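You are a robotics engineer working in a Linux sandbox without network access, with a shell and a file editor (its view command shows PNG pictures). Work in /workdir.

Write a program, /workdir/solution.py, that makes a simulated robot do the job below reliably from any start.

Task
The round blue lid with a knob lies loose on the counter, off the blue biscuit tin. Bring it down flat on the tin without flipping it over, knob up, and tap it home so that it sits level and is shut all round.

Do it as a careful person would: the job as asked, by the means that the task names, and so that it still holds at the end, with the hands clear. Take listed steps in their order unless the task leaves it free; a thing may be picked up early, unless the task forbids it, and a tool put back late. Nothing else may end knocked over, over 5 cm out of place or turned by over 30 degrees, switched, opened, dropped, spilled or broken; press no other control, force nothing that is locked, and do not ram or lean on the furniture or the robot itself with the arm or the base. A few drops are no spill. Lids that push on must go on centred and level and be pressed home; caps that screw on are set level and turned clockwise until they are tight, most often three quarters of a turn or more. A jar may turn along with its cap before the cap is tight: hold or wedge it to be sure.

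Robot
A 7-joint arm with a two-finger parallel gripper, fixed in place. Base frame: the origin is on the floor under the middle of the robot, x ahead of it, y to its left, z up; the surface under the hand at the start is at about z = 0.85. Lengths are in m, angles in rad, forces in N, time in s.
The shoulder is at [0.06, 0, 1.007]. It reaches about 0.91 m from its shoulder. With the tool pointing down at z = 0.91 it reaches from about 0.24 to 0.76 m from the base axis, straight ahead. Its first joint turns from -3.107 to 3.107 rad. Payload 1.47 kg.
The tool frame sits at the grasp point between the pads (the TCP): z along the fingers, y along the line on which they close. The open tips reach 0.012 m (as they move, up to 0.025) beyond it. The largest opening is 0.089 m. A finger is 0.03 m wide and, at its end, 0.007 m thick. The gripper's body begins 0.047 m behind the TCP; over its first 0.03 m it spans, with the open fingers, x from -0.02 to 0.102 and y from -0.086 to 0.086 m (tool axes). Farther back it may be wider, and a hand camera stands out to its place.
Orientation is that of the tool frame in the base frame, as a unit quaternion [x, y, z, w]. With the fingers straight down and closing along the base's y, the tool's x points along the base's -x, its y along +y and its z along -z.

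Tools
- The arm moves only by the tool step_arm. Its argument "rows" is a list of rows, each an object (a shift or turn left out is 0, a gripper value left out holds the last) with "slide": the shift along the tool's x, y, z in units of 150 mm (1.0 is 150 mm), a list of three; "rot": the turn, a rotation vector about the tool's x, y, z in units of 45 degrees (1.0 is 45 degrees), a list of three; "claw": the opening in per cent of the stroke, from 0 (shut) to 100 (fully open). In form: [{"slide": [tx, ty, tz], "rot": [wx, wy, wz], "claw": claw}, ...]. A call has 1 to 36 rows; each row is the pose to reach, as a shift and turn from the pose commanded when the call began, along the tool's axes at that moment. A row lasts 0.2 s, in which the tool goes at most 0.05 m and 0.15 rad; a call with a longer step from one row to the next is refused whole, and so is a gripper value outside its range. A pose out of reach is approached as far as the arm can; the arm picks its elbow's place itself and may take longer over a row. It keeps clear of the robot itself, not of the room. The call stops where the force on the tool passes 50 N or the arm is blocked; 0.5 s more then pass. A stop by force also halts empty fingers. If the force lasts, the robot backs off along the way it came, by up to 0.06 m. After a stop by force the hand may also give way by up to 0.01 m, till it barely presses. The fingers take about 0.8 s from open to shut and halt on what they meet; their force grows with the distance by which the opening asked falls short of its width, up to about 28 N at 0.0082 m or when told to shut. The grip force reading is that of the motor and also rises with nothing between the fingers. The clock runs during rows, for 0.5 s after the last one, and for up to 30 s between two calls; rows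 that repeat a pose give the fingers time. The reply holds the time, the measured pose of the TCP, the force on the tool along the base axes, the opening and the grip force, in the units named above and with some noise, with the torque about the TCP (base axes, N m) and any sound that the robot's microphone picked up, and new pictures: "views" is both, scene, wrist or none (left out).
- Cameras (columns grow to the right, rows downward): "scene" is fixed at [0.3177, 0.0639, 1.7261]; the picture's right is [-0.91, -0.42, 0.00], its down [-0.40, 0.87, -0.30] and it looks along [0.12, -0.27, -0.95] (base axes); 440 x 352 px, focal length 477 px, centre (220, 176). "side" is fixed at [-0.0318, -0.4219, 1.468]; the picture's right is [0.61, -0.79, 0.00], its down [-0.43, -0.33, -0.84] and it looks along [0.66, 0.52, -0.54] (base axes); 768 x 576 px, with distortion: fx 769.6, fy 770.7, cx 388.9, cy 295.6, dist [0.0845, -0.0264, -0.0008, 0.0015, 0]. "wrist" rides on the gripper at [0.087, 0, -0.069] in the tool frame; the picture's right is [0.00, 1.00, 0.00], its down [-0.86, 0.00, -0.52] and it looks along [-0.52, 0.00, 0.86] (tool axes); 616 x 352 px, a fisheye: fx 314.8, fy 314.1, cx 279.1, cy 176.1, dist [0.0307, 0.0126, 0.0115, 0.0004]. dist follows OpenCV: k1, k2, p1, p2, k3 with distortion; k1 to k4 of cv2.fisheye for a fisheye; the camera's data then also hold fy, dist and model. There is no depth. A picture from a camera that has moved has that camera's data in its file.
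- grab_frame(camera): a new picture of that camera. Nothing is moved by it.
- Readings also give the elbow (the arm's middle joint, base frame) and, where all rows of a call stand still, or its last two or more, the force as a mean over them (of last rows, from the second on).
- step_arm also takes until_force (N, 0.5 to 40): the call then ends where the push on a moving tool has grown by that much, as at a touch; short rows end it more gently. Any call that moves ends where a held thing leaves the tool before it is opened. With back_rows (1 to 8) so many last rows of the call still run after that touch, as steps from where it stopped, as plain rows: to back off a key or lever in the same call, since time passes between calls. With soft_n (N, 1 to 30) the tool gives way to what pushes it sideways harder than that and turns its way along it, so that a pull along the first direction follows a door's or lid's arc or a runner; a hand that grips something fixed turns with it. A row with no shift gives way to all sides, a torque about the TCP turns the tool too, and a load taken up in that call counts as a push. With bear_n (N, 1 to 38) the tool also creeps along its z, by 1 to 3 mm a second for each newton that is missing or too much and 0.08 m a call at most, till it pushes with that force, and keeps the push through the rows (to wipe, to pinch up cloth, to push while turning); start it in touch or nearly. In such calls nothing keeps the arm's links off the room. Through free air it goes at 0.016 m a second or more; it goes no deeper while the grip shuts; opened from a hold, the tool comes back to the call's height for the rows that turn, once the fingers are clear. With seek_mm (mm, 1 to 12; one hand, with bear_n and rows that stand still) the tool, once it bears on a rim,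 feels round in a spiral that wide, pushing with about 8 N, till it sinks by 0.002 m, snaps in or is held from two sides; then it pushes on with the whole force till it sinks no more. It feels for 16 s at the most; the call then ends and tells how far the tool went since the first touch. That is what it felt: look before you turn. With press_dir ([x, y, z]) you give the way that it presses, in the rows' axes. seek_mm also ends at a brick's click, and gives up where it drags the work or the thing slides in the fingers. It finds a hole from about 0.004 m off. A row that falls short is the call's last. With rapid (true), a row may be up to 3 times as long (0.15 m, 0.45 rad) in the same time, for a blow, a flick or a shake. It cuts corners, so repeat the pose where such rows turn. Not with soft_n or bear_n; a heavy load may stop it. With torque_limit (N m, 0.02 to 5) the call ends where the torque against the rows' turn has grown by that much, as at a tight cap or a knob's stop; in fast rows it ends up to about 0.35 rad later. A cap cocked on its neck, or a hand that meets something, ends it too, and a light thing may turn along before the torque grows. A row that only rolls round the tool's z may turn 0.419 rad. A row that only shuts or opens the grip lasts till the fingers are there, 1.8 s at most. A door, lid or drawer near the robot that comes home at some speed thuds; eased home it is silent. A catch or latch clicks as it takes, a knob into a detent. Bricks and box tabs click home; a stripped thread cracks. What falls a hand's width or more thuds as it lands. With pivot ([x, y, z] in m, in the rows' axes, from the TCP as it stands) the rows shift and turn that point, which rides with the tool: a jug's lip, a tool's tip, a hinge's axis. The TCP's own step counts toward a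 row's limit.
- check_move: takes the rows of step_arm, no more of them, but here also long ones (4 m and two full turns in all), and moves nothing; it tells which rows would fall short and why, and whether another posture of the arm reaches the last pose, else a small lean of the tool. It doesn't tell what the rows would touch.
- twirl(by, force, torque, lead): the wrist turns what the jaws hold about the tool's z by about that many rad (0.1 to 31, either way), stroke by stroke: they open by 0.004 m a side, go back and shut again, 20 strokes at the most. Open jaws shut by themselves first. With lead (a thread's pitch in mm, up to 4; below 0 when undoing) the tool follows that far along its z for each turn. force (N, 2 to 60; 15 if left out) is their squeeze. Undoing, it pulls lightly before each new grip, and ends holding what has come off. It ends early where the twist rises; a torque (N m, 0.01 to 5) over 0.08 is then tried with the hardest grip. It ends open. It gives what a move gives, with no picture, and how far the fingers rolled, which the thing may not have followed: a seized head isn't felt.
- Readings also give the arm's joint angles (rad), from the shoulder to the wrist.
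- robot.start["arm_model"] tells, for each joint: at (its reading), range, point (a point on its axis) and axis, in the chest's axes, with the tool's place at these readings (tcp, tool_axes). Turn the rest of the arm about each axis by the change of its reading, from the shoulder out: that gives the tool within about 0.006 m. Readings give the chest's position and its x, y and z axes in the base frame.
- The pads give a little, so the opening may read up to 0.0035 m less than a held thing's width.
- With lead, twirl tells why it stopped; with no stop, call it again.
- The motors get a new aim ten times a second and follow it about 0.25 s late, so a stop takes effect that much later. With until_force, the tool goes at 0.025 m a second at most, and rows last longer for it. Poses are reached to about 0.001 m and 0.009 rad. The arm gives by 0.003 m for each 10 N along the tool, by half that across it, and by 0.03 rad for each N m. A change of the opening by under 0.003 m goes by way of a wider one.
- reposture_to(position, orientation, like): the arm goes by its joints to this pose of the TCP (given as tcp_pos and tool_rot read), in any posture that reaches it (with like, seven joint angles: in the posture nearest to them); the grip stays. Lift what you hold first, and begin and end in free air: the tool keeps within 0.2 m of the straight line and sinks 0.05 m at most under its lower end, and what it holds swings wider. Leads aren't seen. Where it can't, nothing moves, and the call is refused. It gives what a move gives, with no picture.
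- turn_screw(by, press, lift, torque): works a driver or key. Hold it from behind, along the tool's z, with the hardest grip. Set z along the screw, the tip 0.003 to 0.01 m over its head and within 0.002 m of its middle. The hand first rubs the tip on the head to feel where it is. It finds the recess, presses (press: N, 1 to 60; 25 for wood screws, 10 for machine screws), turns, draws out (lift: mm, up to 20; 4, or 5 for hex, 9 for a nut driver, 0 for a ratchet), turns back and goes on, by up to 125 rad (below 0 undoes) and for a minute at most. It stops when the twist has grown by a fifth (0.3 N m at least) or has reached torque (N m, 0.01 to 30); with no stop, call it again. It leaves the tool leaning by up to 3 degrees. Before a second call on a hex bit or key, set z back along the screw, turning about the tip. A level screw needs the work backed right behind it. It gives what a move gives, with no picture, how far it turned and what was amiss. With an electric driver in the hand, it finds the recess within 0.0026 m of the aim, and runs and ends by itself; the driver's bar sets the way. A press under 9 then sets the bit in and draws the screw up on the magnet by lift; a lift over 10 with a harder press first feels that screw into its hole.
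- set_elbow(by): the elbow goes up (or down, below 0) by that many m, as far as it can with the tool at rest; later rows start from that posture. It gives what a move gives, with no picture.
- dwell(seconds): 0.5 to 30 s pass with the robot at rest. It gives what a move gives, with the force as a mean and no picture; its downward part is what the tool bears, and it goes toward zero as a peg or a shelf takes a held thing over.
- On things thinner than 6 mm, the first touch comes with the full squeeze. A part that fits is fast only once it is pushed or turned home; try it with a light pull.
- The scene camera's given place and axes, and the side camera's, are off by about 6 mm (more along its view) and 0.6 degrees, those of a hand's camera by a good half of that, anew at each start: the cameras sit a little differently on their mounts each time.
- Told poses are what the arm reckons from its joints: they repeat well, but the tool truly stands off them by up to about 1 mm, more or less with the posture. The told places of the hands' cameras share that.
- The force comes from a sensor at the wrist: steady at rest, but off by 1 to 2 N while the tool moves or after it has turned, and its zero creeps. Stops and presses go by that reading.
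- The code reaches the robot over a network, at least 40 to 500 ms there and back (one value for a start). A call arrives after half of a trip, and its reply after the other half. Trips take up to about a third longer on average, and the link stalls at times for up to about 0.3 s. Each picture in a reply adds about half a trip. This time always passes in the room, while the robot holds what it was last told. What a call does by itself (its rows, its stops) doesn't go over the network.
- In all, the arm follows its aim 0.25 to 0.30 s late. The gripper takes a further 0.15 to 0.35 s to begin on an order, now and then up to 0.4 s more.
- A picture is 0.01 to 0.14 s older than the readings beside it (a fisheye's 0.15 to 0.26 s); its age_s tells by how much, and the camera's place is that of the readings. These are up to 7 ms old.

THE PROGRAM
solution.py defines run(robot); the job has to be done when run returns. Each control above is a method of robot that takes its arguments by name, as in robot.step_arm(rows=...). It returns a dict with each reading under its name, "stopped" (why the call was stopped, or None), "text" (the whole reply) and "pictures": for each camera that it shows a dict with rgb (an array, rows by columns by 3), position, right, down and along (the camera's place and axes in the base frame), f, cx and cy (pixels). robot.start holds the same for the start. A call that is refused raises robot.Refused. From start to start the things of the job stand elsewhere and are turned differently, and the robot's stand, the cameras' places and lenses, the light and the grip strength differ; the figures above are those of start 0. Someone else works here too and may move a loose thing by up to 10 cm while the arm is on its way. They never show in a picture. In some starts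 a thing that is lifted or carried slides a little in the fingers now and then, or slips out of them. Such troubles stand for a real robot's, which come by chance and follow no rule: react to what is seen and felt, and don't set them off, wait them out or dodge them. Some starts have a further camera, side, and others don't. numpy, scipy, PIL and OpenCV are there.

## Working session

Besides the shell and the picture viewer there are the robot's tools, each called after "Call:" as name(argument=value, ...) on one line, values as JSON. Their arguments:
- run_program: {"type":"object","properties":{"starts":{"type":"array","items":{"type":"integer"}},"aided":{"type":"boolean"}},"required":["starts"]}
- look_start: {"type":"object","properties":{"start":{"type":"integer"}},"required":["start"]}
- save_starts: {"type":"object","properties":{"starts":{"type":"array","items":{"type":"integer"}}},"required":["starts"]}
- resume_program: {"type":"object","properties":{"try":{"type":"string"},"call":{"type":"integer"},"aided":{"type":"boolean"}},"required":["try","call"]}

Start 0 reads:
time_s: 0.0
tcp_pos: [0.4272, -0.1719, 1.1559]
tool_rot: [0.0, 1.0, 0.0, -0.001]
wrist_force: [0.0, 0.0, 0.0]
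torque: [0.0, 0.0, 0.0]
gripper_width: 0.0888
grip_force: 0.0
joint angles: [-0.817, -0.215, 0.319, 1.712, 0.068, 1.635, 2.642]
elbow: [0.0621, 0.0208, 1.3039]
chest position: [-0.0, -0.0, 1.0071]
chest axes: [[1.0, -0.0002, 0.0], [0.0002, 1.0, 0.0], [0.0, 0.0, 1.0]]
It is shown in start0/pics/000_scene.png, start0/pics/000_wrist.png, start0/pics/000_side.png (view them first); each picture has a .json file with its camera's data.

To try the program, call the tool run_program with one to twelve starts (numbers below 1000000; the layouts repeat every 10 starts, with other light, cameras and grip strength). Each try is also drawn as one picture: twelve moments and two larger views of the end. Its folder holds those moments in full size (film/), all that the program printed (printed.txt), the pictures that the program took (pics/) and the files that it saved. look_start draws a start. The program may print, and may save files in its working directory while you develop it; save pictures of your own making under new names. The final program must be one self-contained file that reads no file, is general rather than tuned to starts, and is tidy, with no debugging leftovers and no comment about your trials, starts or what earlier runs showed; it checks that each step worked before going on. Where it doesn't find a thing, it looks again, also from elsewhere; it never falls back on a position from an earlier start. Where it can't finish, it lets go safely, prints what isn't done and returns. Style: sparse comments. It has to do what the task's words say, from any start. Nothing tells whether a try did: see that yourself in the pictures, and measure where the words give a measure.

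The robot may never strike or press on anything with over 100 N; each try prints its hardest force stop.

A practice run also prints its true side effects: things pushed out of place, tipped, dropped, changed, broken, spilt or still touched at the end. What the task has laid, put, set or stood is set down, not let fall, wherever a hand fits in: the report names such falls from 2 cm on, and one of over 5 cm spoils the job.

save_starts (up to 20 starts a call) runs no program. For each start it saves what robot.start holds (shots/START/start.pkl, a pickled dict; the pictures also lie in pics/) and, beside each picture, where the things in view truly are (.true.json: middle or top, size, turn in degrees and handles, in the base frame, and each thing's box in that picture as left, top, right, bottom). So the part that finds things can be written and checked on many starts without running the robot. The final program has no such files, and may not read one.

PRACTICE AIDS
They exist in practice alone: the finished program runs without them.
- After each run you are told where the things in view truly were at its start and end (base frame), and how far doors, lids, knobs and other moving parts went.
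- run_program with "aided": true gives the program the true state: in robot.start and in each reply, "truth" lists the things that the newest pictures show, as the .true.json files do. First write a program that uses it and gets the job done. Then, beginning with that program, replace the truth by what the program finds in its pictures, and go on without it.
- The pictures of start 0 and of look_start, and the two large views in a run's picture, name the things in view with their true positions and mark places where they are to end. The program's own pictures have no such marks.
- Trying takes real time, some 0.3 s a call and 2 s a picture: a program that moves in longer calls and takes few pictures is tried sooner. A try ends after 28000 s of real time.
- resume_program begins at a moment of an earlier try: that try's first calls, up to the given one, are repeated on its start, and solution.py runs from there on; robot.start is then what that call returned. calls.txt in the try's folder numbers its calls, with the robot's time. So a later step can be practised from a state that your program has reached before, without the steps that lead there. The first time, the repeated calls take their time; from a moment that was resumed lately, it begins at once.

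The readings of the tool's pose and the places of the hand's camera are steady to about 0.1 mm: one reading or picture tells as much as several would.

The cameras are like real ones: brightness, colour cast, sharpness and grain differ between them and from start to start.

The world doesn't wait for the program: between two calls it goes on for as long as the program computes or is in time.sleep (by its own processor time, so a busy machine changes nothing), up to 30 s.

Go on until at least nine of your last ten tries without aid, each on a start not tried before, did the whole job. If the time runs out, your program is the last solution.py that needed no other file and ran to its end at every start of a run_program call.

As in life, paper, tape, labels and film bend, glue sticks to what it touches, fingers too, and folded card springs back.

```bash
cd /workdir; ls -laR . | head -50; cat start0/pics/*.json; nproc; python3 -c "import cv2, scipy, numpy; print(cv2.__version__, scipy.__version__, numpy.__version__)"
```

```text
.:
total 16
drwxr-xr-x  4 agent agent 4096 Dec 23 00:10 .
drwxr-xr-x 22 root  root  4096 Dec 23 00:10 ..
drwxr-xr-x  2 agent agent 4096 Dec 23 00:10 pics
drwxr-xr-x  3 agent agent 4096 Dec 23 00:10 start0

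./pics:
total 8
drwxr-xr-x 2 agent agent 4096 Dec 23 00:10 .
drwxr-xr-x 4 agent agent 4096 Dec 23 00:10 ..

./start0:
total 12
drwxr-xr-x 3 agent agent 4096 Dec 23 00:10 .
drwxr-xr-x 4 agent agent 4096 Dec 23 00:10 ..
drwxr-xr-x 2 agent agent 4096 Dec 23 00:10 pics

./start0/pics:
total 964
drwxr-xr-x 2 agent agent   4096 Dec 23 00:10 .
drwxr-xr-x 3 agent agent   4096 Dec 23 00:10 ..
-rw-r--r-- 1 agent agent    198 Jan  1  1970 000_scene.json
-rw-r--r-- 1 agent agent 222052 Jan  1  1970 000_scene.png
-rw-r--r-- 1 agent agent    278 Jan  1  1970 000_side.json
-rw-r--r-- 1 agent agent 485301 Jan  1  1970 000_side.png
-rw-r--r-- 1 agent agent    269 Jan  1  1970 000_wrist.json
-rw-r--r-- 1 agent agent 252537 Jan  1  1970 000_wrist.png
{"position": [0.3177, 0.0639, 1.7261], "right": [-0.909, -0.4168, 0.0], "down": [-0.3977, 0.8673, -0.2995], "along": [0.1248, -0.2723, -0.9541], "f": 476.7, "cx": 220.0, "cy": 176.0, "age_s": 0.109}{"position": [-0.0318, -0.4219, 1.468], "right": [0.6143, -0.7891, 0.0], "down": [-0.4286, -0.3337, -0.8396], "along": [0.6625, 0.5158, -0.5432], "f": 769.6, "cx": 388.9, "cy": 295.6, "fy": 770.7, "dist": [0.0845, -0.0264, -0.0008, 0.0015, 0], "model": "radial", "age_s": 0.063}{"position": [0.3409, -0.1705, 1.225], "right": [0.0007, 1.0, 0.0006], "down": [0.8564, -0.0009, 0.5164], "along": [0.5164, 0.0002, -0.8564], "f": 314.8, "cx": 279.1, "cy": 176.1, "fy": 314.1, "dist": [0.0307, 0.0126, 0.0115, 0.0004], "model": "fisheye", "age_s": 0.21}2
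4.12.0 1.16.1 2.3.5
```

View /workdir/start0/pics/000_scene.png

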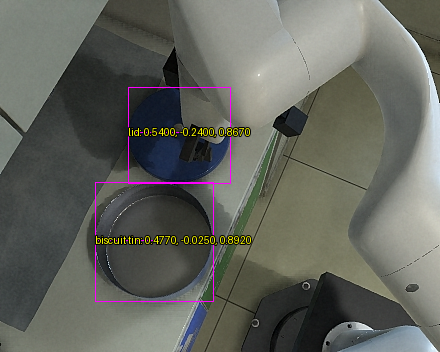

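View /workdir/start0/pics/000_wrist.png

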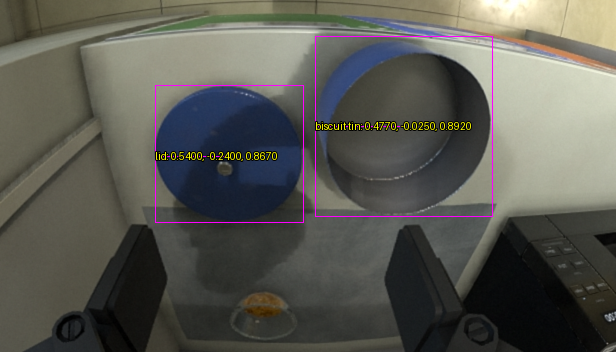

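View /workdir/start0/pics/000_side.png

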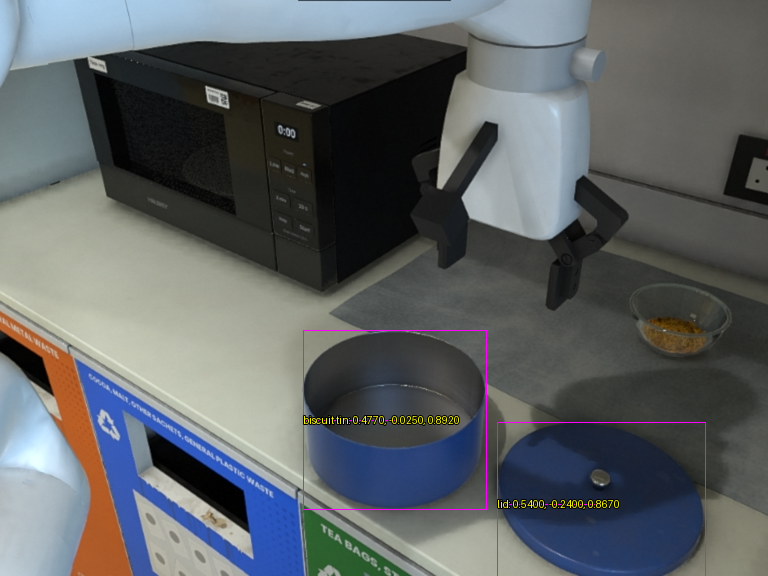

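Call:
save_starts(starts=[0,1,2,3,4,5,6,7,8,9,10,11,12,13,14,15,16,17,18,19])

```text
shots/0: start.pkl, pics/000_scene.true.json, pics/000_wrist.true.json, pics/000_side.true.json
shots/1: start.pkl, pics/000_scene.true.json, pics/000_wrist.true.json, pics/000_side.true.json
shots/2: start.pkl, pics/000_scene.true.json, pics/000_wrist.true.json, pics/000_side.true.json
shots/3: start.pkl, pics/000_scene.true.json, pics/000_wrist.true.json, pics/000_side.true.json
shots/4: start.pkl, pics/000_scene.true.json, pics/000_wrist.true.json, pics/000_side.true.json
shots/5: start.pkl, pics/000_scene.true.json, pics/000_wrist.true.json, pics/000_side.true.json
shots/6: start.pkl, pics/000_scene.true.json, pics/000_wrist.true.json, pics/000_side.true.json
shots/7: start.pkl, pics/000_scene.true.json, pics/000_wrist.true.json, pics/000_side.true.json
shots/8: start.pkl, pics/000_scene.true.json, pics/000_wrist.true.json, pics/000_side.true.json
shots/9: start.pkl, pics/000_scene.true.json, pics/000_wrist.true.json, pics/000_side.true.json
shots/10: start.pkl, pics/000_scene.true.json, pics/000_wrist.true.json, pics/000_side.true.json
shots/11: start.pkl, pics/000_scene.true.json, pics/000_wrist.true.json, pics/000_side.true.json
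shots/12: start.pkl, pics/000_scene.true.json, pics/000_wrist.true.json, pics/000_side.true.json
shots/13: start.pkl, pics/000_scene.true.json, pics/000_wrist.true.json, pics/000_side.true.json
shots/14: start.pkl, pics/000_scene.true.json, pics/000_wrist.true.json, pics/000_side.true.json
shots/15: start.pkl, pics/000_scene.true.json, pics/000_wrist.true.json, pics/000_side.true.json
shots/16: start.pkl, pics/000_scene.true.json, pics/000_wrist.true.json, pics/000_side.true.json
shots/17: start.pkl, pics/000_scene.true.json, pics/000_wrist.true.json, pics/000_side.true.json
shots/18: start.pkl, pics/000_scene.true.json, pics/000_wrist.true.json, pics/000_side.true.json
shots/19: start.pkl, pics/000_scene.true.json, pics/000_wrist.true.json, pics/000_side.true.json
```

```bash
cd /workdir; ls -R shots | head -40; cat shots/0/pics/*true.json
```

```text
shots:
0
1
10
11
12
13
14
15
16
17
18
19
2
3
4
5
6
7
8
9

shots/0:
pics
start.pkl

shots/0/pics:
000_scene.json
000_scene.png
000_scene.true.json
000_side.json
000_side.png
000_side.true.json
000_wrist.json
000_wrist.png
000_wrist.true.json

shots/1:
pics
start.pkl
{"time_s": 0.0, "things": [{"name": "biscuit tin", "centre": [0.477, -0.025, 0.892], "size": [0.196, 0.196, 0.085], "yaw": 91.0, "tilt": 0, "foot_top_z": [0.85, 0.935], "box": [95, 182, 213, 301]}, {"name": "lid", "centre": [0.54, -0.24, 0.867], "size": [0.202, 0.202, 0.034], "yaw": -90.0, "tilt": 0, "foot_top_z": [0.85, 0.884], "handles": [[0.54, -0.24, 0.879]], "box": [128, 87, 230, 183]}]}{"time_s": 0.0, "things": [{"name": "biscuit tin", "centre": [0.477, -0.025, 0.892], "size": [0.196, 0.196, 0.085], "yaw": 91.0, "tilt": 0, "foot_top_z": [0.85, 0.935], "box": [303, 330, 486, 509]}, {"name": "lid", "centre": [0.54, -0.24, 0.867], "size": [0.202, 0.202, 0.034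], "yaw": -90.0, "tilt": 0, "foot_top_z": [0.85, 0.884], "handles": [[0.54, -0.24, 0.879]], "box": [497, 422, 705, 585]}]}{"time_s": 0.0, "things": [{"name": "biscuit tin", "centre": [0.477, -0.025, 0.892], "size": [0.196, 0.196, 0.085], "yaw": 91.0, "tilt": 0, "foot_top_z": [0.85, 0.935], "box": [315, 36, 492, 216]}, {"name": "lid", "centre": [0.54, -0.24, 0.867], "size": [0.202, 0.202, 0.034], "yaw": -90.0, "tilt": 0, "foot_top_z": [0.85, 0.884], "handles": [[0.54, -0.24, 0.879]], "box": [155, 85, 303, 222]}]}
```

```bash
cd /workdir; cat > /tmp/a.py <<'E'
import pickle, json, numpy as np, cv2
for s in range(20):
    d=pickle.load(open(f'shots/{s}/start.pkl','rb'))
    if s==0:
        for k,v in d.items():
            if k!='pictures': print(k,v)
        print({k:(v if k!='rgb' else v.shape) for k,v in d['pictures']['wrist'].items()})
    print(s, np.round(d['tcp_pos'],3), np.round(d['tool_rot'],3), [(k,v['rgb'].shape[:2],v['f']) for k,v in d['pictures'].items()])
    seen={}
    for c in d['pictures']:
        for t in json.load(open(f'shots/{s}/pics/000_{c}.true.json'))['things']:
            seen.setdefault(t['name'],[t,[]])[1].append(c)
    for n,(t,c) in seen.items(): print('    ',n,t['centre'],t['size'],t['foot_top_z'],t.get('handles'),t['tilt'],c)
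for c in ['wrist','scene','side']:
  for h in range(2):
    ims=[]
    for s in range(h*10,h*10+10):
        im=cv2.imread(f'shots/{s}/pics/000_{c}.png'); im=cv2.resize(im,(616,352) if c=='wrist' else (480,370)); cv2.putText(im,str(s),(5,25),0,0.8,(0,255,255),2); ims.append(im)
    ims+= [ims[0]*0]*2
    cv2.imwrite(f'/tmp/m_{c}{h}.png',np.vstack([np.hstack(ims[i:i+3]) for i in range(0,12,3)]))
E
python3 /tmp/a.py
```

```text
stopped None
text time_s: 0.0
tcp_pos: [0.4272, -0.1719, 1.1559]
tool_rot: [0.0, 1.0, 0.0, -0.001]
wrist_force: [0.0, 0.0, 0.0]
torque: [0.0, 0.0, 0.0]
gripper_width: 0.0888
grip_force: 0.0
joint angles: [-0.817, -0.215, 0.319, 1.712, 0.068, 1.635, 2.642]
elbow: [0.0621, 0.0208, 1.3039]
chest position: [-0.0, -0.0, 1.0071]
chest axes: [[1.0, -0.0002, 0.0], [0.0002, 1.0, 0.0], [0.0, 0.0, 1.0]]
time_s 0.0
tcp_pos [0.4272, -0.1719, 1.1559]
tool_rot [0.0, 1.0, 0.0, -0.001]
wrist_force [0.0, 0.0, 0.0]
torque [0.0, 0.0, 0.0]
gripper_width 0.0888
grip_force 0.0
joint angles [-0.817, -0.215, 0.319, 1.712, 0.068, 1.635, 2.642]
elbow [0.0621, 0.0208, 1.3039]
chest position [-0.0, -0.0, 1.0071]
chest axes [[1.0, -0.0002, 0.0], [0.0002, 1.0, 0.0], [0.0, 0.0, 1.0]]
arm_model {'at': [-0.81647, -0.21537, 0.3194, 1.71234, 0.06754, 1.63502, 2.64243], 'range': [[-3.05433, 3.05433], [-2.02458, 2.05949], [-3.05433, 3.05433], [-0.05236, 3.15905], [-3.05433, 3.05433], [-1.65806, 3.10669], [-3.05433, 3.05433]], 'point': [[0.06, 0.0, 0.0], [0.06, 0.0, 0.0], [0.0171, 0.0456, 0.2862], [0.0625, 0.0214, 0.2969], [0.3607, -0.1355, 0.3957], [0.3607, -0.1355, 0.3957], [0.4273, -0.1718, 0.2986]], 'axis': [[0.0, 0.0, 1.0], [0.7288, 0.6847, 0.0], [-0.1463, 0.1557, 0.9769], [0.4818, 0.8737, -0.0671], [0.876, -0.4783, 0.0631], [0.4792, 0.8777, 0.0002], [-0.0009, 0.0007, -1.0]], 'slides':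 [False, False, False, False, False, False, False], 'tcp': [0.4272, -0.1717, 0.1488], 'tool_axes': [[-1.0, 0.0006, 0.0009], [0.0006, 1.0, 0.0007], [-0.0009, 0.0007, -1.0]]}
{'position': array([ 0.3409, -0.1705,  1.225 ]), 'right': array([7.e-04, 1.e+00, 6.e-04]), 'down': array([ 0.8564, -0.0009,  0.5164]), 'along': array([ 5.164e-01,  2.000e-04, -8.564e-01]), 'f': 314.8, 'cx': 279.1, 'cy': 176.1, 'fy': 314.1, 'dist': array([0.0307, 0.0126, 0.0115, 0.0004]), 'model': 'fisheye', 'age_s': 0.21, 'rgb': (352, 616, 3)}
0 [ 0.427 -0.172  1.156] [ 0.     1.     0.    -0.001] [('scene', (352, 440), 476.7), ('wrist', (352, 616), 314.8), ('side', (576, 768), 769.6)]
     biscuit tin [0.477, -0.025, 0.892] [0.196, 0.196, 0.085] [0.85, 0.935] None 0 ['scene', 'wrist', 'side']
     lid [0.54, -0.24, 0.867] [0.202, 0.202, 0.034] [0.85, 0.884] [[0.54, -0.24, 0.879]] 0 ['scene', 'wrist', 'side']
1 [ 0.372 -0.286  1.171] [0. 1. 0. 0.] [('scene', (352, 440), 483.6), ('wrist', (352, 616), 314.8), ('side', (576, 768), 769.6)]
     biscuit tin [0.475, 0.125, 0.892] [0.196, 0.196, 0.085] [0.85, 0.935] None 0 ['scene', 'wrist', 'side']
     lid [0.54, -0.24, 0.867] [0.202, 0.202, 0.034] [0.85, 0.884] [[0.54, -0.24, 0.879]] 0 ['scene', 'wrist', 'side']
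2 [ 0.442 -0.166  1.174] [-0.001  1.     0.     0.   ] [('scene', (352, 440), 412.5), ('wrist', (352, 616), 314.8), ('side', (576, 768), 769.6)]
     biscuit tin [0.574, -0.003, 0.892] [0.196, 0.196, 0.085] [0.85, 0.935] None 0 ['scene', 'wrist', 'side']
     lid [0.59, -0.29, 0.867] [0.202, 0.202, 0.034] [0.85, 0.884] [[0.59, -0.29, 0.879]] 0 ['scene', 'wrist', 'side']
3 [ 0.329 -0.188  1.176] [0. 1. 0. 0.] [('scene', (352, 440), 483.6), ('wrist', (352, 616), 314.8), ('side', (576, 768), 674.7)]
     biscuit tin [0.561, 0.24, 0.892] [0.196, 0.196, 0.085] [0.85, 0.935] None 0 ['scene', 'wrist', 'side']
     lid [0.59, -0.24, 0.867] [0.202, 0.202, 0.034] [0.85, 0.884] [[0.59, -0.24, 0.879]] 0 ['scene', 'wrist', 'side']
4 [0.326 0.263 1.209] [0. 1. 0. 0.] [('scene', (352, 440), 483.6), ('wrist', (352, 616), 314.8), ('side', (576, 768), 769.6)]
     biscuit tin [0.643, 0.006, 0.893] [0.196, 0.196, 0.085] [0.85, 0.937] None 0 ['scene', 'wrist', 'side']
5 [ 0.381 -0.086  1.158] [ 0.     1.     0.001 -0.001] [('scene', (352, 440), 447.6), ('wrist', (352, 616), 314.8), ('side', (576, 768), 769.6)]
     biscuit tin [0.64, 0.012, 0.893] [0.196, 0.196, 0.085] [0.85, 0.937] None 0 ['scene', 'wrist', 'side']
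     lid [0.64, -0.29, 0.867] [0.202, 0.202, 0.034] [0.85, 0.884] [[0.64, -0.29, 0.879]] 0 ['scene', 'wrist', 'side']
6 [ 0.293 -0.396  1.158] [0.    1.    0.    0.001] [('scene', (352, 440), 483.6), ('wrist', (352, 616), 314.8), ('side', (576, 768), 769.6)]
     biscuit tin [0.697, -0.044, 0.894] [0.196, 0.196, 0.085] [0.85, 0.938] None 1 ['scene', 'wrist', 'side']
7 [ 0.387 -0.064  1.194] [ 0.     1.    -0.002  0.001] [('scene', (352, 440), 483.6), ('wrist', (352, 616), 314.8), ('side', (576, 768), 769.6)]
     biscuit tin [0.522, 0.013, 0.892] [0.196, 0.196, 0.085] [0.85, 0.935] None 0 ['scene', 'wrist', 'side']Traceback (most recent call last):
  File "/tmp/a.py", line 13, in <module>
    for n,(t,c) in seen.items(): print('    ',n,t['centre'],t['size'],t['foot_top_z'],t.get('handles'),t['tilt'],c)
                                                            ~^^^^^^^^
KeyError: 'size'
```

View /tmp/m_wrist0.png

```text
The path /tmp/m_wrist0.png does not exist. Please provide a valid path.
```

View /tmp/m_scene0.png

```text
The path /tmp/m_scene0.png does not exist. Please provide a valid path.
```

View /tmp/m_side0.png

```text
The path /tmp/m_side0.png does not exist. Please provide a valid path.
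```

```bash
cd /workdir; sed -i "s/print('    ',n,t\['centre'\].*/print('    ',{k:v for k,v in t.items() if k!='box'},c)/; s/if s==0:/if s==-1:/" /tmp/a.py; python3 /tmp/a.py
```

```text
0 [ 0.427 -0.172  1.156] [ 0.     1.     0.    -0.001] [('scene', (352, 440), 476.7), ('wrist', (352, 616), 314.8), ('side', (576, 768), 769.6)]
     {'name': 'biscuit tin', 'centre': [0.477, -0.025, 0.892], 'size': [0.196, 0.196, 0.085], 'yaw': 91.0, 'tilt': 0, 'foot_top_z': [0.85, 0.935]} ['scene', 'wrist', 'side']
     {'name': 'lid', 'centre': [0.54, -0.24, 0.867], 'size': [0.202, 0.202, 0.034], 'yaw': -90.0, 'tilt': 0, 'foot_top_z': [0.85, 0.884], 'handles': [[0.54, -0.24, 0.879]]} ['scene', 'wrist', 'side']
1 [ 0.372 -0.286  1.171] [0. 1. 0. 0.] [('scene', (352, 440), 483.6), ('wrist', (352, 616), 314.8), ('side', (576, 768), 769.6)]
     {'name': 'biscuit tin', 'centre': [0.475, 0.125, 0.892], 'size': [0.196, 0.196, 0.085], 'yaw': 178.0, 'tilt': 0, 'foot_top_z': [0.85, 0.935]} ['scene', 'wrist', 'side']
     {'name': 'lid', 'centre': [0.54, -0.24, 0.867], 'size': [0.202, 0.202, 0.034], 'yaw': -90.0, 'tilt': 0, 'foot_top_z': [0.85, 0.884], 'handles': [[0.54, -0.24, 0.879]]} ['scene', 'wrist', 'side']
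2 [ 0.442 -0.166  1.174] [-0.001  1.     0.     0.   ] [('scene', (352, 440), 412.5), ('wrist', (352, 616), 314.8), ('side', (576, 768), 769.6)]
     {'name': 'biscuit tin', 'centre': [0.574, -0.003, 0.892], 'size': [0.196, 0.196, 0.085], 'yaw': 121.0, 'tilt': 0, 'foot_top_z': [0.85, 0.935]} ['scene', 'wrist', 'side']
     {'name': 'lid', 'centre': [0.59, -0.29, 0.867], 'size': [0.202, 0.202, 0.034], 'yaw': -90.0, 'tilt': 0, 'foot_top_z': [0.85, 0.884], 'handles': [[0.59, -0.29, 0.879]]} ['scene', 'wrist', 'side']
3 [ 0.329 -0.188  1.176] [0. 1. 0. 0.] [('scene', (352, 440), 483.6), ('wrist', (352, 616), 314.8), ('side', (576, 768), 674.7)]
     {'name': 'biscuit tin', 'centre': [0.561, 0.24, 0.892], 'size': [0.196, 0.196, 0.085], 'yaw': 98.0, 'tilt': 0, 'foot_top_z': [0.85, 0.935]} ['scene', 'wrist', 'side']
     {'name': 'lid', 'centre': [0.59, -0.24, 0.867], 'size': [0.202, 0.202, 0.034], 'yaw': -90.0, 'tilt': 0, 'foot_top_z': [0.85, 0.884], 'handles': [[0.59, -0.24, 0.879]]} ['scene', 'wrist', 'side']
4 [0.326 0.263 1.209] [0. 1. 0. 0.] [('scene', (352, 440), 483.6), ('wrist', (352, 616), 314.8), ('side', (576, 768), 769.6)]
     {'name': 'biscuit tin', 'centre': [0.643, 0.006, 0.893], 'size': [0.196, 0.196, 0.085], 'yaw': 7.0, 'tilt': 0, 'foot_top_z': [0.85, 0.937]} ['scene', 'wrist', 'side']
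5 [ 0.381 -0.086  1.158] [ 0.     1.     0.001 -0.001] [('scene', (352, 440), 447.6), ('wrist', (352, 616), 314.8), ('side', (576, 768), 769.6)]
     {'name': 'biscuit tin', 'centre': [0.64, 0.012, 0.893], 'size': [0.196, 0.196, 0.085], 'yaw': 54.0, 'tilt': 0, 'foot_top_z': [0.85, 0.937]} ['scene', 'wrist', 'side']
     {'name': 'lid', 'centre': [0.64, -0.29, 0.867], 'size': [0.202, 0.202, 0.034], 'yaw': -90.0, 'tilt': 0, 'foot_top_z': [0.85, 0.884], 'handles': [[0.64, -0.29, 0.879]]} ['scene', 'wrist', 'side']
6 [ 0.293 -0.396  1.158] [0.    1.    0.    0.001] [('scene', (352, 440), 483.6), ('wrist', (352, 616), 314.8), ('side', (576, 768), 769.6)]
     {'name': 'biscuit tin', 'centre': [0.697, -0.044, 0.894], 'size': [0.196, 0.196, 0.085], 'yaw': 115.0, 'tilt': 1, 'foot_top_z': [0.85, 0.938]} ['scene', 'wrist', 'side']
7 [ 0.387 -0.064  1.194] [ 0.     1.    -0.002  0.001] [('scene', (352, 440), 483.6), ('wrist', (352, 616), 314.8), ('side', (576, 768), 769.6)]
     {'name': 'biscuit tin', 'centre': [0.522, 0.013, 0.892], 'size': [0.196, 0.196, 0.085], 'yaw': 95.0, 'tilt': 0, 'foot_top_z': [0.85, 0.935]} ['scene', 'wrist', 'side']
     {'name': 'microwave high power button', 'centre': [0.645, 0.203, 1.043], 'handles': [[0.643, 0.203, 1.043]], 'moves': 'slides', 'axis': [1.0, 0.0, 0.0], 'now': -0.0, 'shut_open': [0.0, 0.001]} ['scene', 'wrist', 'side']
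     {'name': 'microwave medium power button', 'centre': [0.645, 0.231, 1.043], 'handles': [[0.643, 0.231, 1.043]], 'moves': 'slides', 'axis': [1.0, 0.0, 0.0], 'now': -0.0, 'shut_open': [0.0, 0.001]} ['scene', 'wrist', 'side']
     {'name': 'microwave 10 s button', 'centre': [0.645, 0.21, 0.994], 'handles': [[0.643, 0.21, 0.994]], 'moves': 'slides', 'axis': [1.0, 0.0, 0.0], 'now': -0.0, 'shut_open': [0.0, 0.001]} ['scene', 'wrist', 'side']
     {'name': 'lid', 'centre': [0.54, -0.29, 0.867], 'size': [0.202, 0.202, 0.034], 'yaw': -90.0, 'tilt': 0, 'foot_top_z': [0.85, 0.884], 'handles': [[0.54, -0.29, 0.879]]} ['scene', 'wrist', 'side']
     {'name': 'microwave low power button', 'centre': [0.645, 0.259, 1.043], 'handles': [[0.643, 0.259, 1.043]], 'moves': 'slides', 'axis': [1.0, 0.0, 0.0], 'now': -0.0, 'shut_open': [0.0, 0.001]} ['scene', 'wrist', 'side']
     {'name': 'microwave start button', 'centre': [0.645, 0.21, 0.961], 'handles': [[0.643, 0.21, 0.961]], 'moves': 'slides', 'axis': [1.0, 0.0, 0.0], 'now': -0.0, 'shut_open': [0.0, 0.001]} ['scene', 'wrist', 'side']
8 [0.365 0.142 1.161] [0. 1. 0. 0.] [('scene', (352, 440), 483.6), ('wrist', (352, 616), 314.8), ('side', (576, 768), 769.6)]
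     {'name': 'biscuit tin', 'centre': [0.64, -0.112, 0.894], 'size': [0.196, 0.196, 0.085], 'yaw': -92.0, 'tilt': 1, 'foot_top_z': [0.85, 0.937]} ['scene', 'wrist', 'side']
     {'name': 'microwave high power button', 'centre': [0.695, 0.153, 1.043], 'handles': [[0.693, 0.153, 1.043]], 'moves': 'slides', 'axis': [1.0, 0.0, 0.0], 'now': -0.0, 'shut_open': [0.0, 0.001]} ['scene', 'wrist', 'side']
     {'name': 'microwave medium power button', 'centre': [0.695, 0.181, 1.043], 'handles': [[0.693, 0.181, 1.043]], 'moves': 'slides', 'axis': [1.0, 0.0, 0.0], 'now': -0.0, 'shut_open': [0.0, 0.001]} ['scene', 'wrist', 'side']
     {'name': 'microwave low power button', 'centre': [0.695, 0.209, 1.043], 'handles': [[0.693, 0.209, 1.043]], 'moves': 'slides', 'axis': [1.0, 0.0, 0.0], 'now': -0.0, 'shut_open': [0.0, 0.001]} ['scene', 'wrist', 'side']
     {'name': 'microwave 10 s button', 'centre': [0.695, 0.16, 0.994], 'handles': [[0.693, 0.16, 0.994]], 'moves': 'slides', 'axis': [1.0, 0.0, 0.0], 'now': -0.0, 'shut_open': [0.0, 0.001]} ['scene', 'wrist', 'side']
     {'name': 'microwave 1 min button', 'centre': [0.695, 0.202, 0.994], 'handles': [[0.693, 0.202, 0.994]], 'moves': 'slides', 'axis': [1.0, 0.0, 0.0], 'now': -0.0, 'shut_open': [0.0, 0.001]} ['scene', 'wrist', 'side']
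     {'name': 'microwave start button', 'centre': [0.695, 0.16, 0.961], 'handles': [[0.693, 0.16, 0.961]], 'moves': 'slides', 'axis': [1.0, 0.0, 0.0], 'now': -0.0, 'shut_open': [0.0, 0.001]} ['scene', 'wrist', 'side']
     {'name': 'microwave stop button', 'centre': [0.695, 0.202, 0.961], 'handles': [[0.693, 0.202, 0.961]], 'moves': 'slides', 'axis': [1.0, 0.0, 0.0], 'now': -0.0, 'shut_open': [0.0, 0.001]} ['scene', 'wrist', 'side']
9 [ 0.378 -0.105  1.129] [0. 1. 0. 0.] [('scene', (352, 440), 483.6), ('wrist', (352, 616), 314.8), ('side', (576, 768), 769.6)]
     {'name': 'biscuit tin', 'centre': [0.671, -0.029, 0.894], 'size': [0.196, 0.196, 0.085], 'yaw': -171.0, 'tilt': 1, 'foot_top_z': [0.85, 0.938]} ['scene', 'wrist', 'side']
     {'name': 'lid', 'centre': [0.59, -0.34, 0.867], 'size': [0.202, 0.202, 0.034], 'yaw': -90.0, 'tilt': 0, 'foot_top_z': [0.85, 0.884], 'handles': [[0.59, -0.34, 0.879]]} ['scene', 'wrist', 'side']
     {'name': 'microwave high power button', 'centre': [0.695, 0.153, 1.043], 'handles': [[0.693, 0.153, 1.043]], 'moves': 'slides', 'axis': [1.0, 0.0, 0.0], 'now': -0.0, 'shut_open': [0.0, 0.001]} ['scene', 'wrist', 'side']
     {'name': 'microwave 10 s button', 'centre': [0.695, 0.16, 0.994], 'handles': [[0.693, 0.16, 0.994]], 'moves': 'slides', 'axis': [1.0, 0.0, 0.0], 'now': -0.0, 'shut_open': [0.0, 0.001]} ['scene', 'wrist', 'side']
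     {'name': 'microwave medium power button', 'centre': [0.695, 0.181, 1.043], 'handles': [[0.693, 0.181, 1.043]], 'moves': 'slides', 'axis': [1.0, 0.0, 0.0], 'now': -0.0, 'shut_open': [0.0, 0.001]} ['scene', 'wrist', 'side']
     {'name': 'microwave start button', 'centre': [0.695, 0.16, 0.961], 'handles': [[0.693, 0.16, 0.961]], 'moves': 'slides', 'axis': [1.0, 0.0, 0.0], 'now': -0.0, 'shut_open': [0.0, 0.001]} ['scene', 'wrist', 'side']
10 [ 0.386 -0.067  1.214] [ 0.     1.    -0.001  0.001] [('scene', (352, 440), 483.6), ('wrist', (352, 616), 314.8), ('side', (576, 768), 769.6)]
     {'name': 'biscuit tin', 'centre': [0.477, -0.025, 0.892], 'size': [0.196, 0.196, 0.085], 'yaw': 91.0, 'tilt': 0, 'foot_top_z': [0.85, 0.935]} ['scene', 'wrist', 'side']
     {'name': 'lid', 'centre': [0.54, -0.24, 0.867], 'size': [0.202, 0.202, 0.034], 'yaw': -90.0, 'tilt': 0, 'foot_top_z': [0.85, 0.884], 'handles': [[0.54, -0.24, 0.879]]} ['scene', 'wrist', 'side']
     {'name': 'microwave high power button', 'centre': [0.645, 0.253, 1.043], 'handles': [[0.643, 0.253, 1.043]], 'moves': 'slides', 'axis': [1.0, 0.0, 0.0], 'now': -0.0, 'shut_open': [0.0, 0.001]} ['scene', 'wrist', 'side']
11 [0.374 0.292 1.183] [0. 1. 0. 0.] [('scene', (352, 440), 483.6), ('wrist', (352, 616), 314.8), ('side', (576, 768), 769.6)]
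     {'name': 'biscuit tin', 'centre': [0.475, 0.125, 0.892], 'size': [0.196, 0.196, 0.085], 'yaw': 179.0, 'tilt': 0, 'foot_top_z': [0.85, 0.935]} ['scene', 'wrist', 'side']
     {'name': 'microwave medium power button', 'centre': [0.645, 0.281, 1.043], 'handles': [[0.643, 0.281, 1.043]], 'moves': 'slides', 'axis': [1.0, 0.0, 0.0], 'now': -0.0, 'shut_open': [0.0, 0.001]} ['scene', 'wrist', 'side']
     {'name': 'microwave low power button', 'centre': [0.645, 0.309, 1.043], 'handles': [[0.643, 0.309, 1.043]], 'moves': 'slides', 'axis': [1.0, 0.0, 0.0], 'now': -0.0, 'shut_open': [0.0, 0.001]} ['scene', 'wrist', 'side']
     {'name': 'microwave high power button', 'centre': [0.645, 0.253, 1.043], 'handles': [[0.643, 0.253, 1.043]], 'moves': 'slides', 'axis': [1.0, 0.0, 0.0], 'now': -0.0, 'shut_open': [0.0, 0.001]} ['scene', 'wrist', 'side']
     {'name': 'microwave 1 min button', 'centre': [0.645, 0.302, 0.994], 'handles': [[0.643, 0.302, 0.994]], 'moves': 'slides', 'axis': [1.0, 0.0, 0.0], 'now': -0.0, 'shut_open': [0.0, 0.001]} ['scene', 'wrist', 'side']
     {'name': 'microwave 10 s button', 'centre': [0.645, 0.26, 0.994], 'handles': [[0.643, 0.26, 0.994]], 'moves': 'slides', 'axis': [1.0, 0.0, 0.0], 'now': -0.0, 'shut_open': [0.0, 0.001]} ['scene', 'wrist', 'side']
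     {'name': 'microwave stop button', 'centre': [0.645, 0.302, 0.961], 'handles': [[0.643, 0.302, 0.961]], 'moves': 'slides', 'axis': [1.0, 0.0, 0.0], 'now': -0.0, 'shut_open': [0.0, 0.001]} ['scene', 'wrist', 'side']
     {'name': 'microwave start button', 'centre': [0.645, 0.26, 0.961], 'handles': [[0.643, 0.26, 0.961]], 'moves': 'slides', 'axis': [1.0, 0.0, 0.0], 'now': -0.0, 'shut_open': [0.0, 0.001]} ['scene', 'wrist', 'side']
     {'name': 'microwave door', 'centre': [0.661, 0.541, 0.997], 'handles': [[0.661, 0.385, 1.122]], 'moves': 'turns', 'axis': [0.0, 0.0, -1.0], 'pivot': [0.666, 0.745, 1.0], 'now': 0.0, 'shut_open': [0.0, 100.0]} ['scene', 'wrist', 'side']
12 [ 0.353 -0.162  1.186] [0.    1.    0.    0.003] [('scene', (352, 440), 483.6), ('wrist', (352, 616), 314.8), ('side', (576, 768), 769.6)]
     {'name': 'biscuit tin', 'centre': [0.574, -0.003, 0.892], 'size': [0.196, 0.196, 0.085], 'yaw': 121.0, 'tilt': 0, 'foot_top_z': [0.85, 0.935]} ['scene', 'wrist', 'side']
     {'name': 'lid', 'centre': [0.59, -0.29, 0.867], 'size': [0.202, 0.202, 0.034], 'yaw': -90.0, 'tilt': 0, 'foot_top_z': [0.85, 0.884], 'handles': [[0.59, -0.29, 0.879]]} ['scene', 'wrist', 'side']
13 [ 0.391 -0.032  1.118] [ 0.     1.    -0.001  0.001] [('scene', (352, 440), 422.9), ('wrist', (352, 616), 314.8), ('side', (576, 768), 769.6)]
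     {'name': 'biscuit tin', 'centre': [0.561, 0.24, 0.892], 'size': [0.196, 0.196, 0.085], 'yaw': 98.0, 'tilt': 0, 'foot_top_z': [0.85, 0.935]} ['scene', 'wrist', 'side']
     {'name': 'lid', 'centre': [0.59, -0.24, 0.867], 'size': [0.202, 0.202, 0.034], 'yaw': -90.0, 'tilt': 0, 'foot_top_z': [0.85, 0.884], 'handles': [[0.59, -0.24, 0.879]]} ['scene', 'wrist', 'side']
     {'name': 'microwave high power button', 'centre': [0.695, 0.253, 1.043], 'handles': [[0.693, 0.253, 1.043]], 'moves': 'slides', 'axis': [1.0, 0.0, 0.0], 'now': -0.0, 'shut_open': [0.0, 0.001]} ['scene', 'wrist', 'side']
     {'name': 'microwave 10 s button', 'centre': [0.695, 0.26, 0.994], 'handles': [[0.693, 0.26, 0.994]], 'moves': 'slides', 'axis': [1.0, 0.0, 0.0], 'now': -0.0, 'shut_open': [0.0, 0.001]} ['scene', 'wrist', 'side']
     {'name': 'microwave medium power button', 'centre': [0.695, 0.281, 1.043], 'handles': [[0.693, 0.281, 1.043]], 'moves': 'slides', 'axis': [1.0, 0.0, 0.0], 'now': -0.0, 'shut_open': [0.0, 0.001]} ['scene', 'wrist', 'side']
14 [ 0.258 -0.277  1.17 ] [0. 1. 0. 0.] [('scene', (352, 440), 483.6), ('wrist', (352, 616), 314.8), ('side', (576, 768), 769.6)]
     {'name': 'biscuit tin', 'centre': [0.643, 0.006, 0.893], 'size': [0.196, 0.196, 0.085], 'yaw': 7.0, 'tilt': 0, 'foot_top_z': [0.85, 0.937]} ['scene', 'wrist', 'side']
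15 [0.388 0.253 1.203] [0.001 1.    0.001 0.   ] [('scene', (352, 440), 454.7), ('wrist', (352, 616), 314.8), ('side', (576, 768), 769.6)]
     {'name': 'biscuit tin', 'centre': [0.64, 0.012, 0.893], 'size': [0.196, 0.196, 0.085], 'yaw': 54.0, 'tilt': 0, 'foot_top_z': [0.85, 0.937]} ['scene', 'wrist', 'side']
     {'name': 'microwave low power button', 'centre': [0.745, 0.259, 1.043], 'handles': [[0.743, 0.259, 1.043]], 'moves': 'slides', 'axis': [1.0, 0.0, 0.0], 'now': -0.0, 'shut_open': [0.0, 0.001]} ['scene', 'wrist', 'side']
     {'name': 'microwave medium power button', 'centre': [0.745, 0.231, 1.043], 'handles': [[0.743, 0.231, 1.043]], 'moves': 'slides', 'axis': [1.0, 0.0, 0.0], 'now': -0.0, 'shut_open': [0.0, 0.001]} ['scene', 'wrist', 'side']
     {'name': 'microwave high power button', 'centre': [0.745, 0.203, 1.043], 'handles': [[0.743, 0.203, 1.043]], 'moves': 'slides', 'axis': [1.0, 0.0, 0.0], 'now': -0.0, 'shut_open': [0.0, 0.001]} ['scene', 'wrist', 'side']
     {'name': 'microwave 1 min button', 'centre': [0.745, 0.252, 0.994], 'handles': [[0.743, 0.252, 0.994]], 'moves': 'slides', 'axis': [1.0, 0.0, 0.0], 'now': -0.0, 'shut_open': [0.0, 0.001]} ['scene', 'wrist', 'side']
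     {'name': 'microwave 10 s button', 'centre': [0.745, 0.21, 0.994], 'handles': [[0.743, 0.21, 0.994]], 'moves': 'slides', 'axis': [1.0, 0.0, 0.0], 'now': -0.0, 'shut_open': [0.0, 0.001]} ['scene', 'wrist', 'side']
     {'name': 'microwave stop button', 'centre': [0.745, 0.252, 0.961], 'handles': [[0.743, 0.252, 0.961]], 'moves': 'slides', 'axis': [1.0, 0.0, 0.0], 'now': -0.0, 'shut_open': [0.0, 0.001]} ['scene', 'wrist', 'side']
     {'name': 'microwave start button', 'centre': [0.745, 0.21, 0.961], 'handles': [[0.743, 0.21, 0.961]], 'moves': 'slides', 'axis': [1.0, 0.0, 0.0], 'now': -0.0, 'shut_open': [0.0, 0.001]} ['scene', 'wrist', 'side']
16 [ 0.251 -0.26   1.192] [ 0.     1.    -0.001 -0.001] [('scene', (352, 440), 483.6), ('wrist', (352, 616), 314.8), ('side', (576, 768), 769.6)]
     {'name': 'biscuit tin', 'centre': [0.697, -0.044, 0.894], 'size': [0.196, 0.196, 0.085], 'yaw': 115.0, 'tilt': 1, 'foot_top_z': [0.85, 0.938]} ['scene', 'wrist', 'side']
17 [ 0.325 -0.3    1.178] [0. 1. 0. 0.] [('scene', (352, 440), 428.8), ('wrist', (352, 616), 314.8), ('side', (576, 768), 769.6)]
     {'name': 'biscuit tin', 'centre': [0.522, 0.013, 0.892], 'size': [0.196, 0.196, 0.085], 'yaw': 95.0, 'tilt': 0, 'foot_top_z': [0.85, 0.935]} ['scene', 'wrist', 'side']
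     {'name': 'lid', 'centre': [0.54, -0.29, 0.867], 'size': [0.202, 0.202, 0.034], 'yaw': -90.0, 'tilt': 0, 'foot_top_z': [0.85, 0.884], 'handles': [[0.54, -0.29, 0.879]]} ['scene', 'wrist', 'side']
18 [ 0.229 -0.305  1.182] [0.001 1.    0.    0.   ] [('scene', (352, 440), 483.6), ('wrist', (352, 616), 314.8), ('side', (576, 768), 769.6)]
     {'name': 'biscuit tin', 'centre': [0.64, -0.112, 0.894], 'size': [0.196, 0.196, 0.085], 'yaw': -92.0, 'tilt': 1, 'foot_top_z': [0.85, 0.937]} ['scene', 'wrist', 'side']
19 [0.401 0.231 1.21 ] [0.    1.    0.001 0.001] [('scene', (352, 440), 483.6), ('wrist', (352, 616), 314.8), ('side', (576, 768), 769.2)]
     {'name': 'biscuit tin', 'centre': [0.671, -0.029, 0.894], 'size': [0.196, 0.196, 0.085], 'yaw': -171.0, 'tilt': 1, 'foot_top_z': [0.85, 0.938]} ['scene', 'wrist', 'side']
     {'name': 'microwave low power button', 'centre': [0.695, 0.209, 1.043], 'handles': [[0.693, 0.209, 1.043]], 'moves': 'slides', 'axis': [1.0, 0.0, 0.0], 'now': -0.0, 'shut_open': [0.0, 0.001]} ['scene', 'wrist', 'side']
     {'name': 'microwave medium power button', 'centre': [0.695, 0.181, 1.043], 'handles': [[0.693, 0.181, 1.043]], 'moves': 'slides', 'axis': [1.0, 0.0, 0.0], 'now': -0.0, 'shut_open': [0.0, 0.001]} ['scene', 'wrist', 'side']
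     {'name': 'microwave high power button', 'centre': [0.695, 0.153, 1.043], 'handles': [[0.693, 0.153, 1.043]], 'moves': 'slides', 'axis': [1.0, 0.0, 0.0], 'now': -0.0, 'shut_open': [0.0, 0.001]} ['scene', 'wrist', 'side']
     {'name': 'microwave 1 min button', 'centre': [0.695, 0.202, 0.994], 'handles': [[0.693, 0.202, 0.994]], 'moves': 'slides', 'axis': [1.0, 0.0, 0.0], 'now': -0.0, 'shut_open': [0.0, 0.001]} ['scene', 'wrist', 'side']
     {'name': 'microwave 10 s button', 'centre': [0.695, 0.16, 0.994], 'handles': [[0.693, 0.16, 0.994]], 'moves': 'slides', 'axis': [1.0, 0.0, 0.0], 'now': -0.0, 'shut_open': [0.0, 0.001]} ['scene', 'wrist', 'side']
     {'name': 'microwave stop button', 'centre': [0.695, 0.202, 0.961], 'handles': [[0.693, 0.202, 0.961]], 'moves': 'slides', 'axis': [1.0, 0.0, 0.0], 'now': -0.0, 'shut_open': [0.0, 0.001]} ['scene', 'wrist', 'side']
     {'name': 'microwave start button', 'centre': [0.695, 0.16, 0.961], 'handles': [[0.693, 0.16, 0.961]], 'moves': 'slides', 'axis': [1.0, 0.0, 0.0], 'now': -0.0, 'shut_open': [0.0, 0.001]} ['scene', 'wrist', 'side']
     {'name': 'microwave door', 'centre': [0.711, 0.44, 0.997], 'handles': [[0.711, 0.285, 1.122]], 'moves': 'turns', 'axis': [0.0, 0.0, -1.0], 'pivot': [0.716, 0.645, 1.0], 'now': 0.0, 'shut_open': [0.0, 100.0]} ['scene', 'wrist', 'side']
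```

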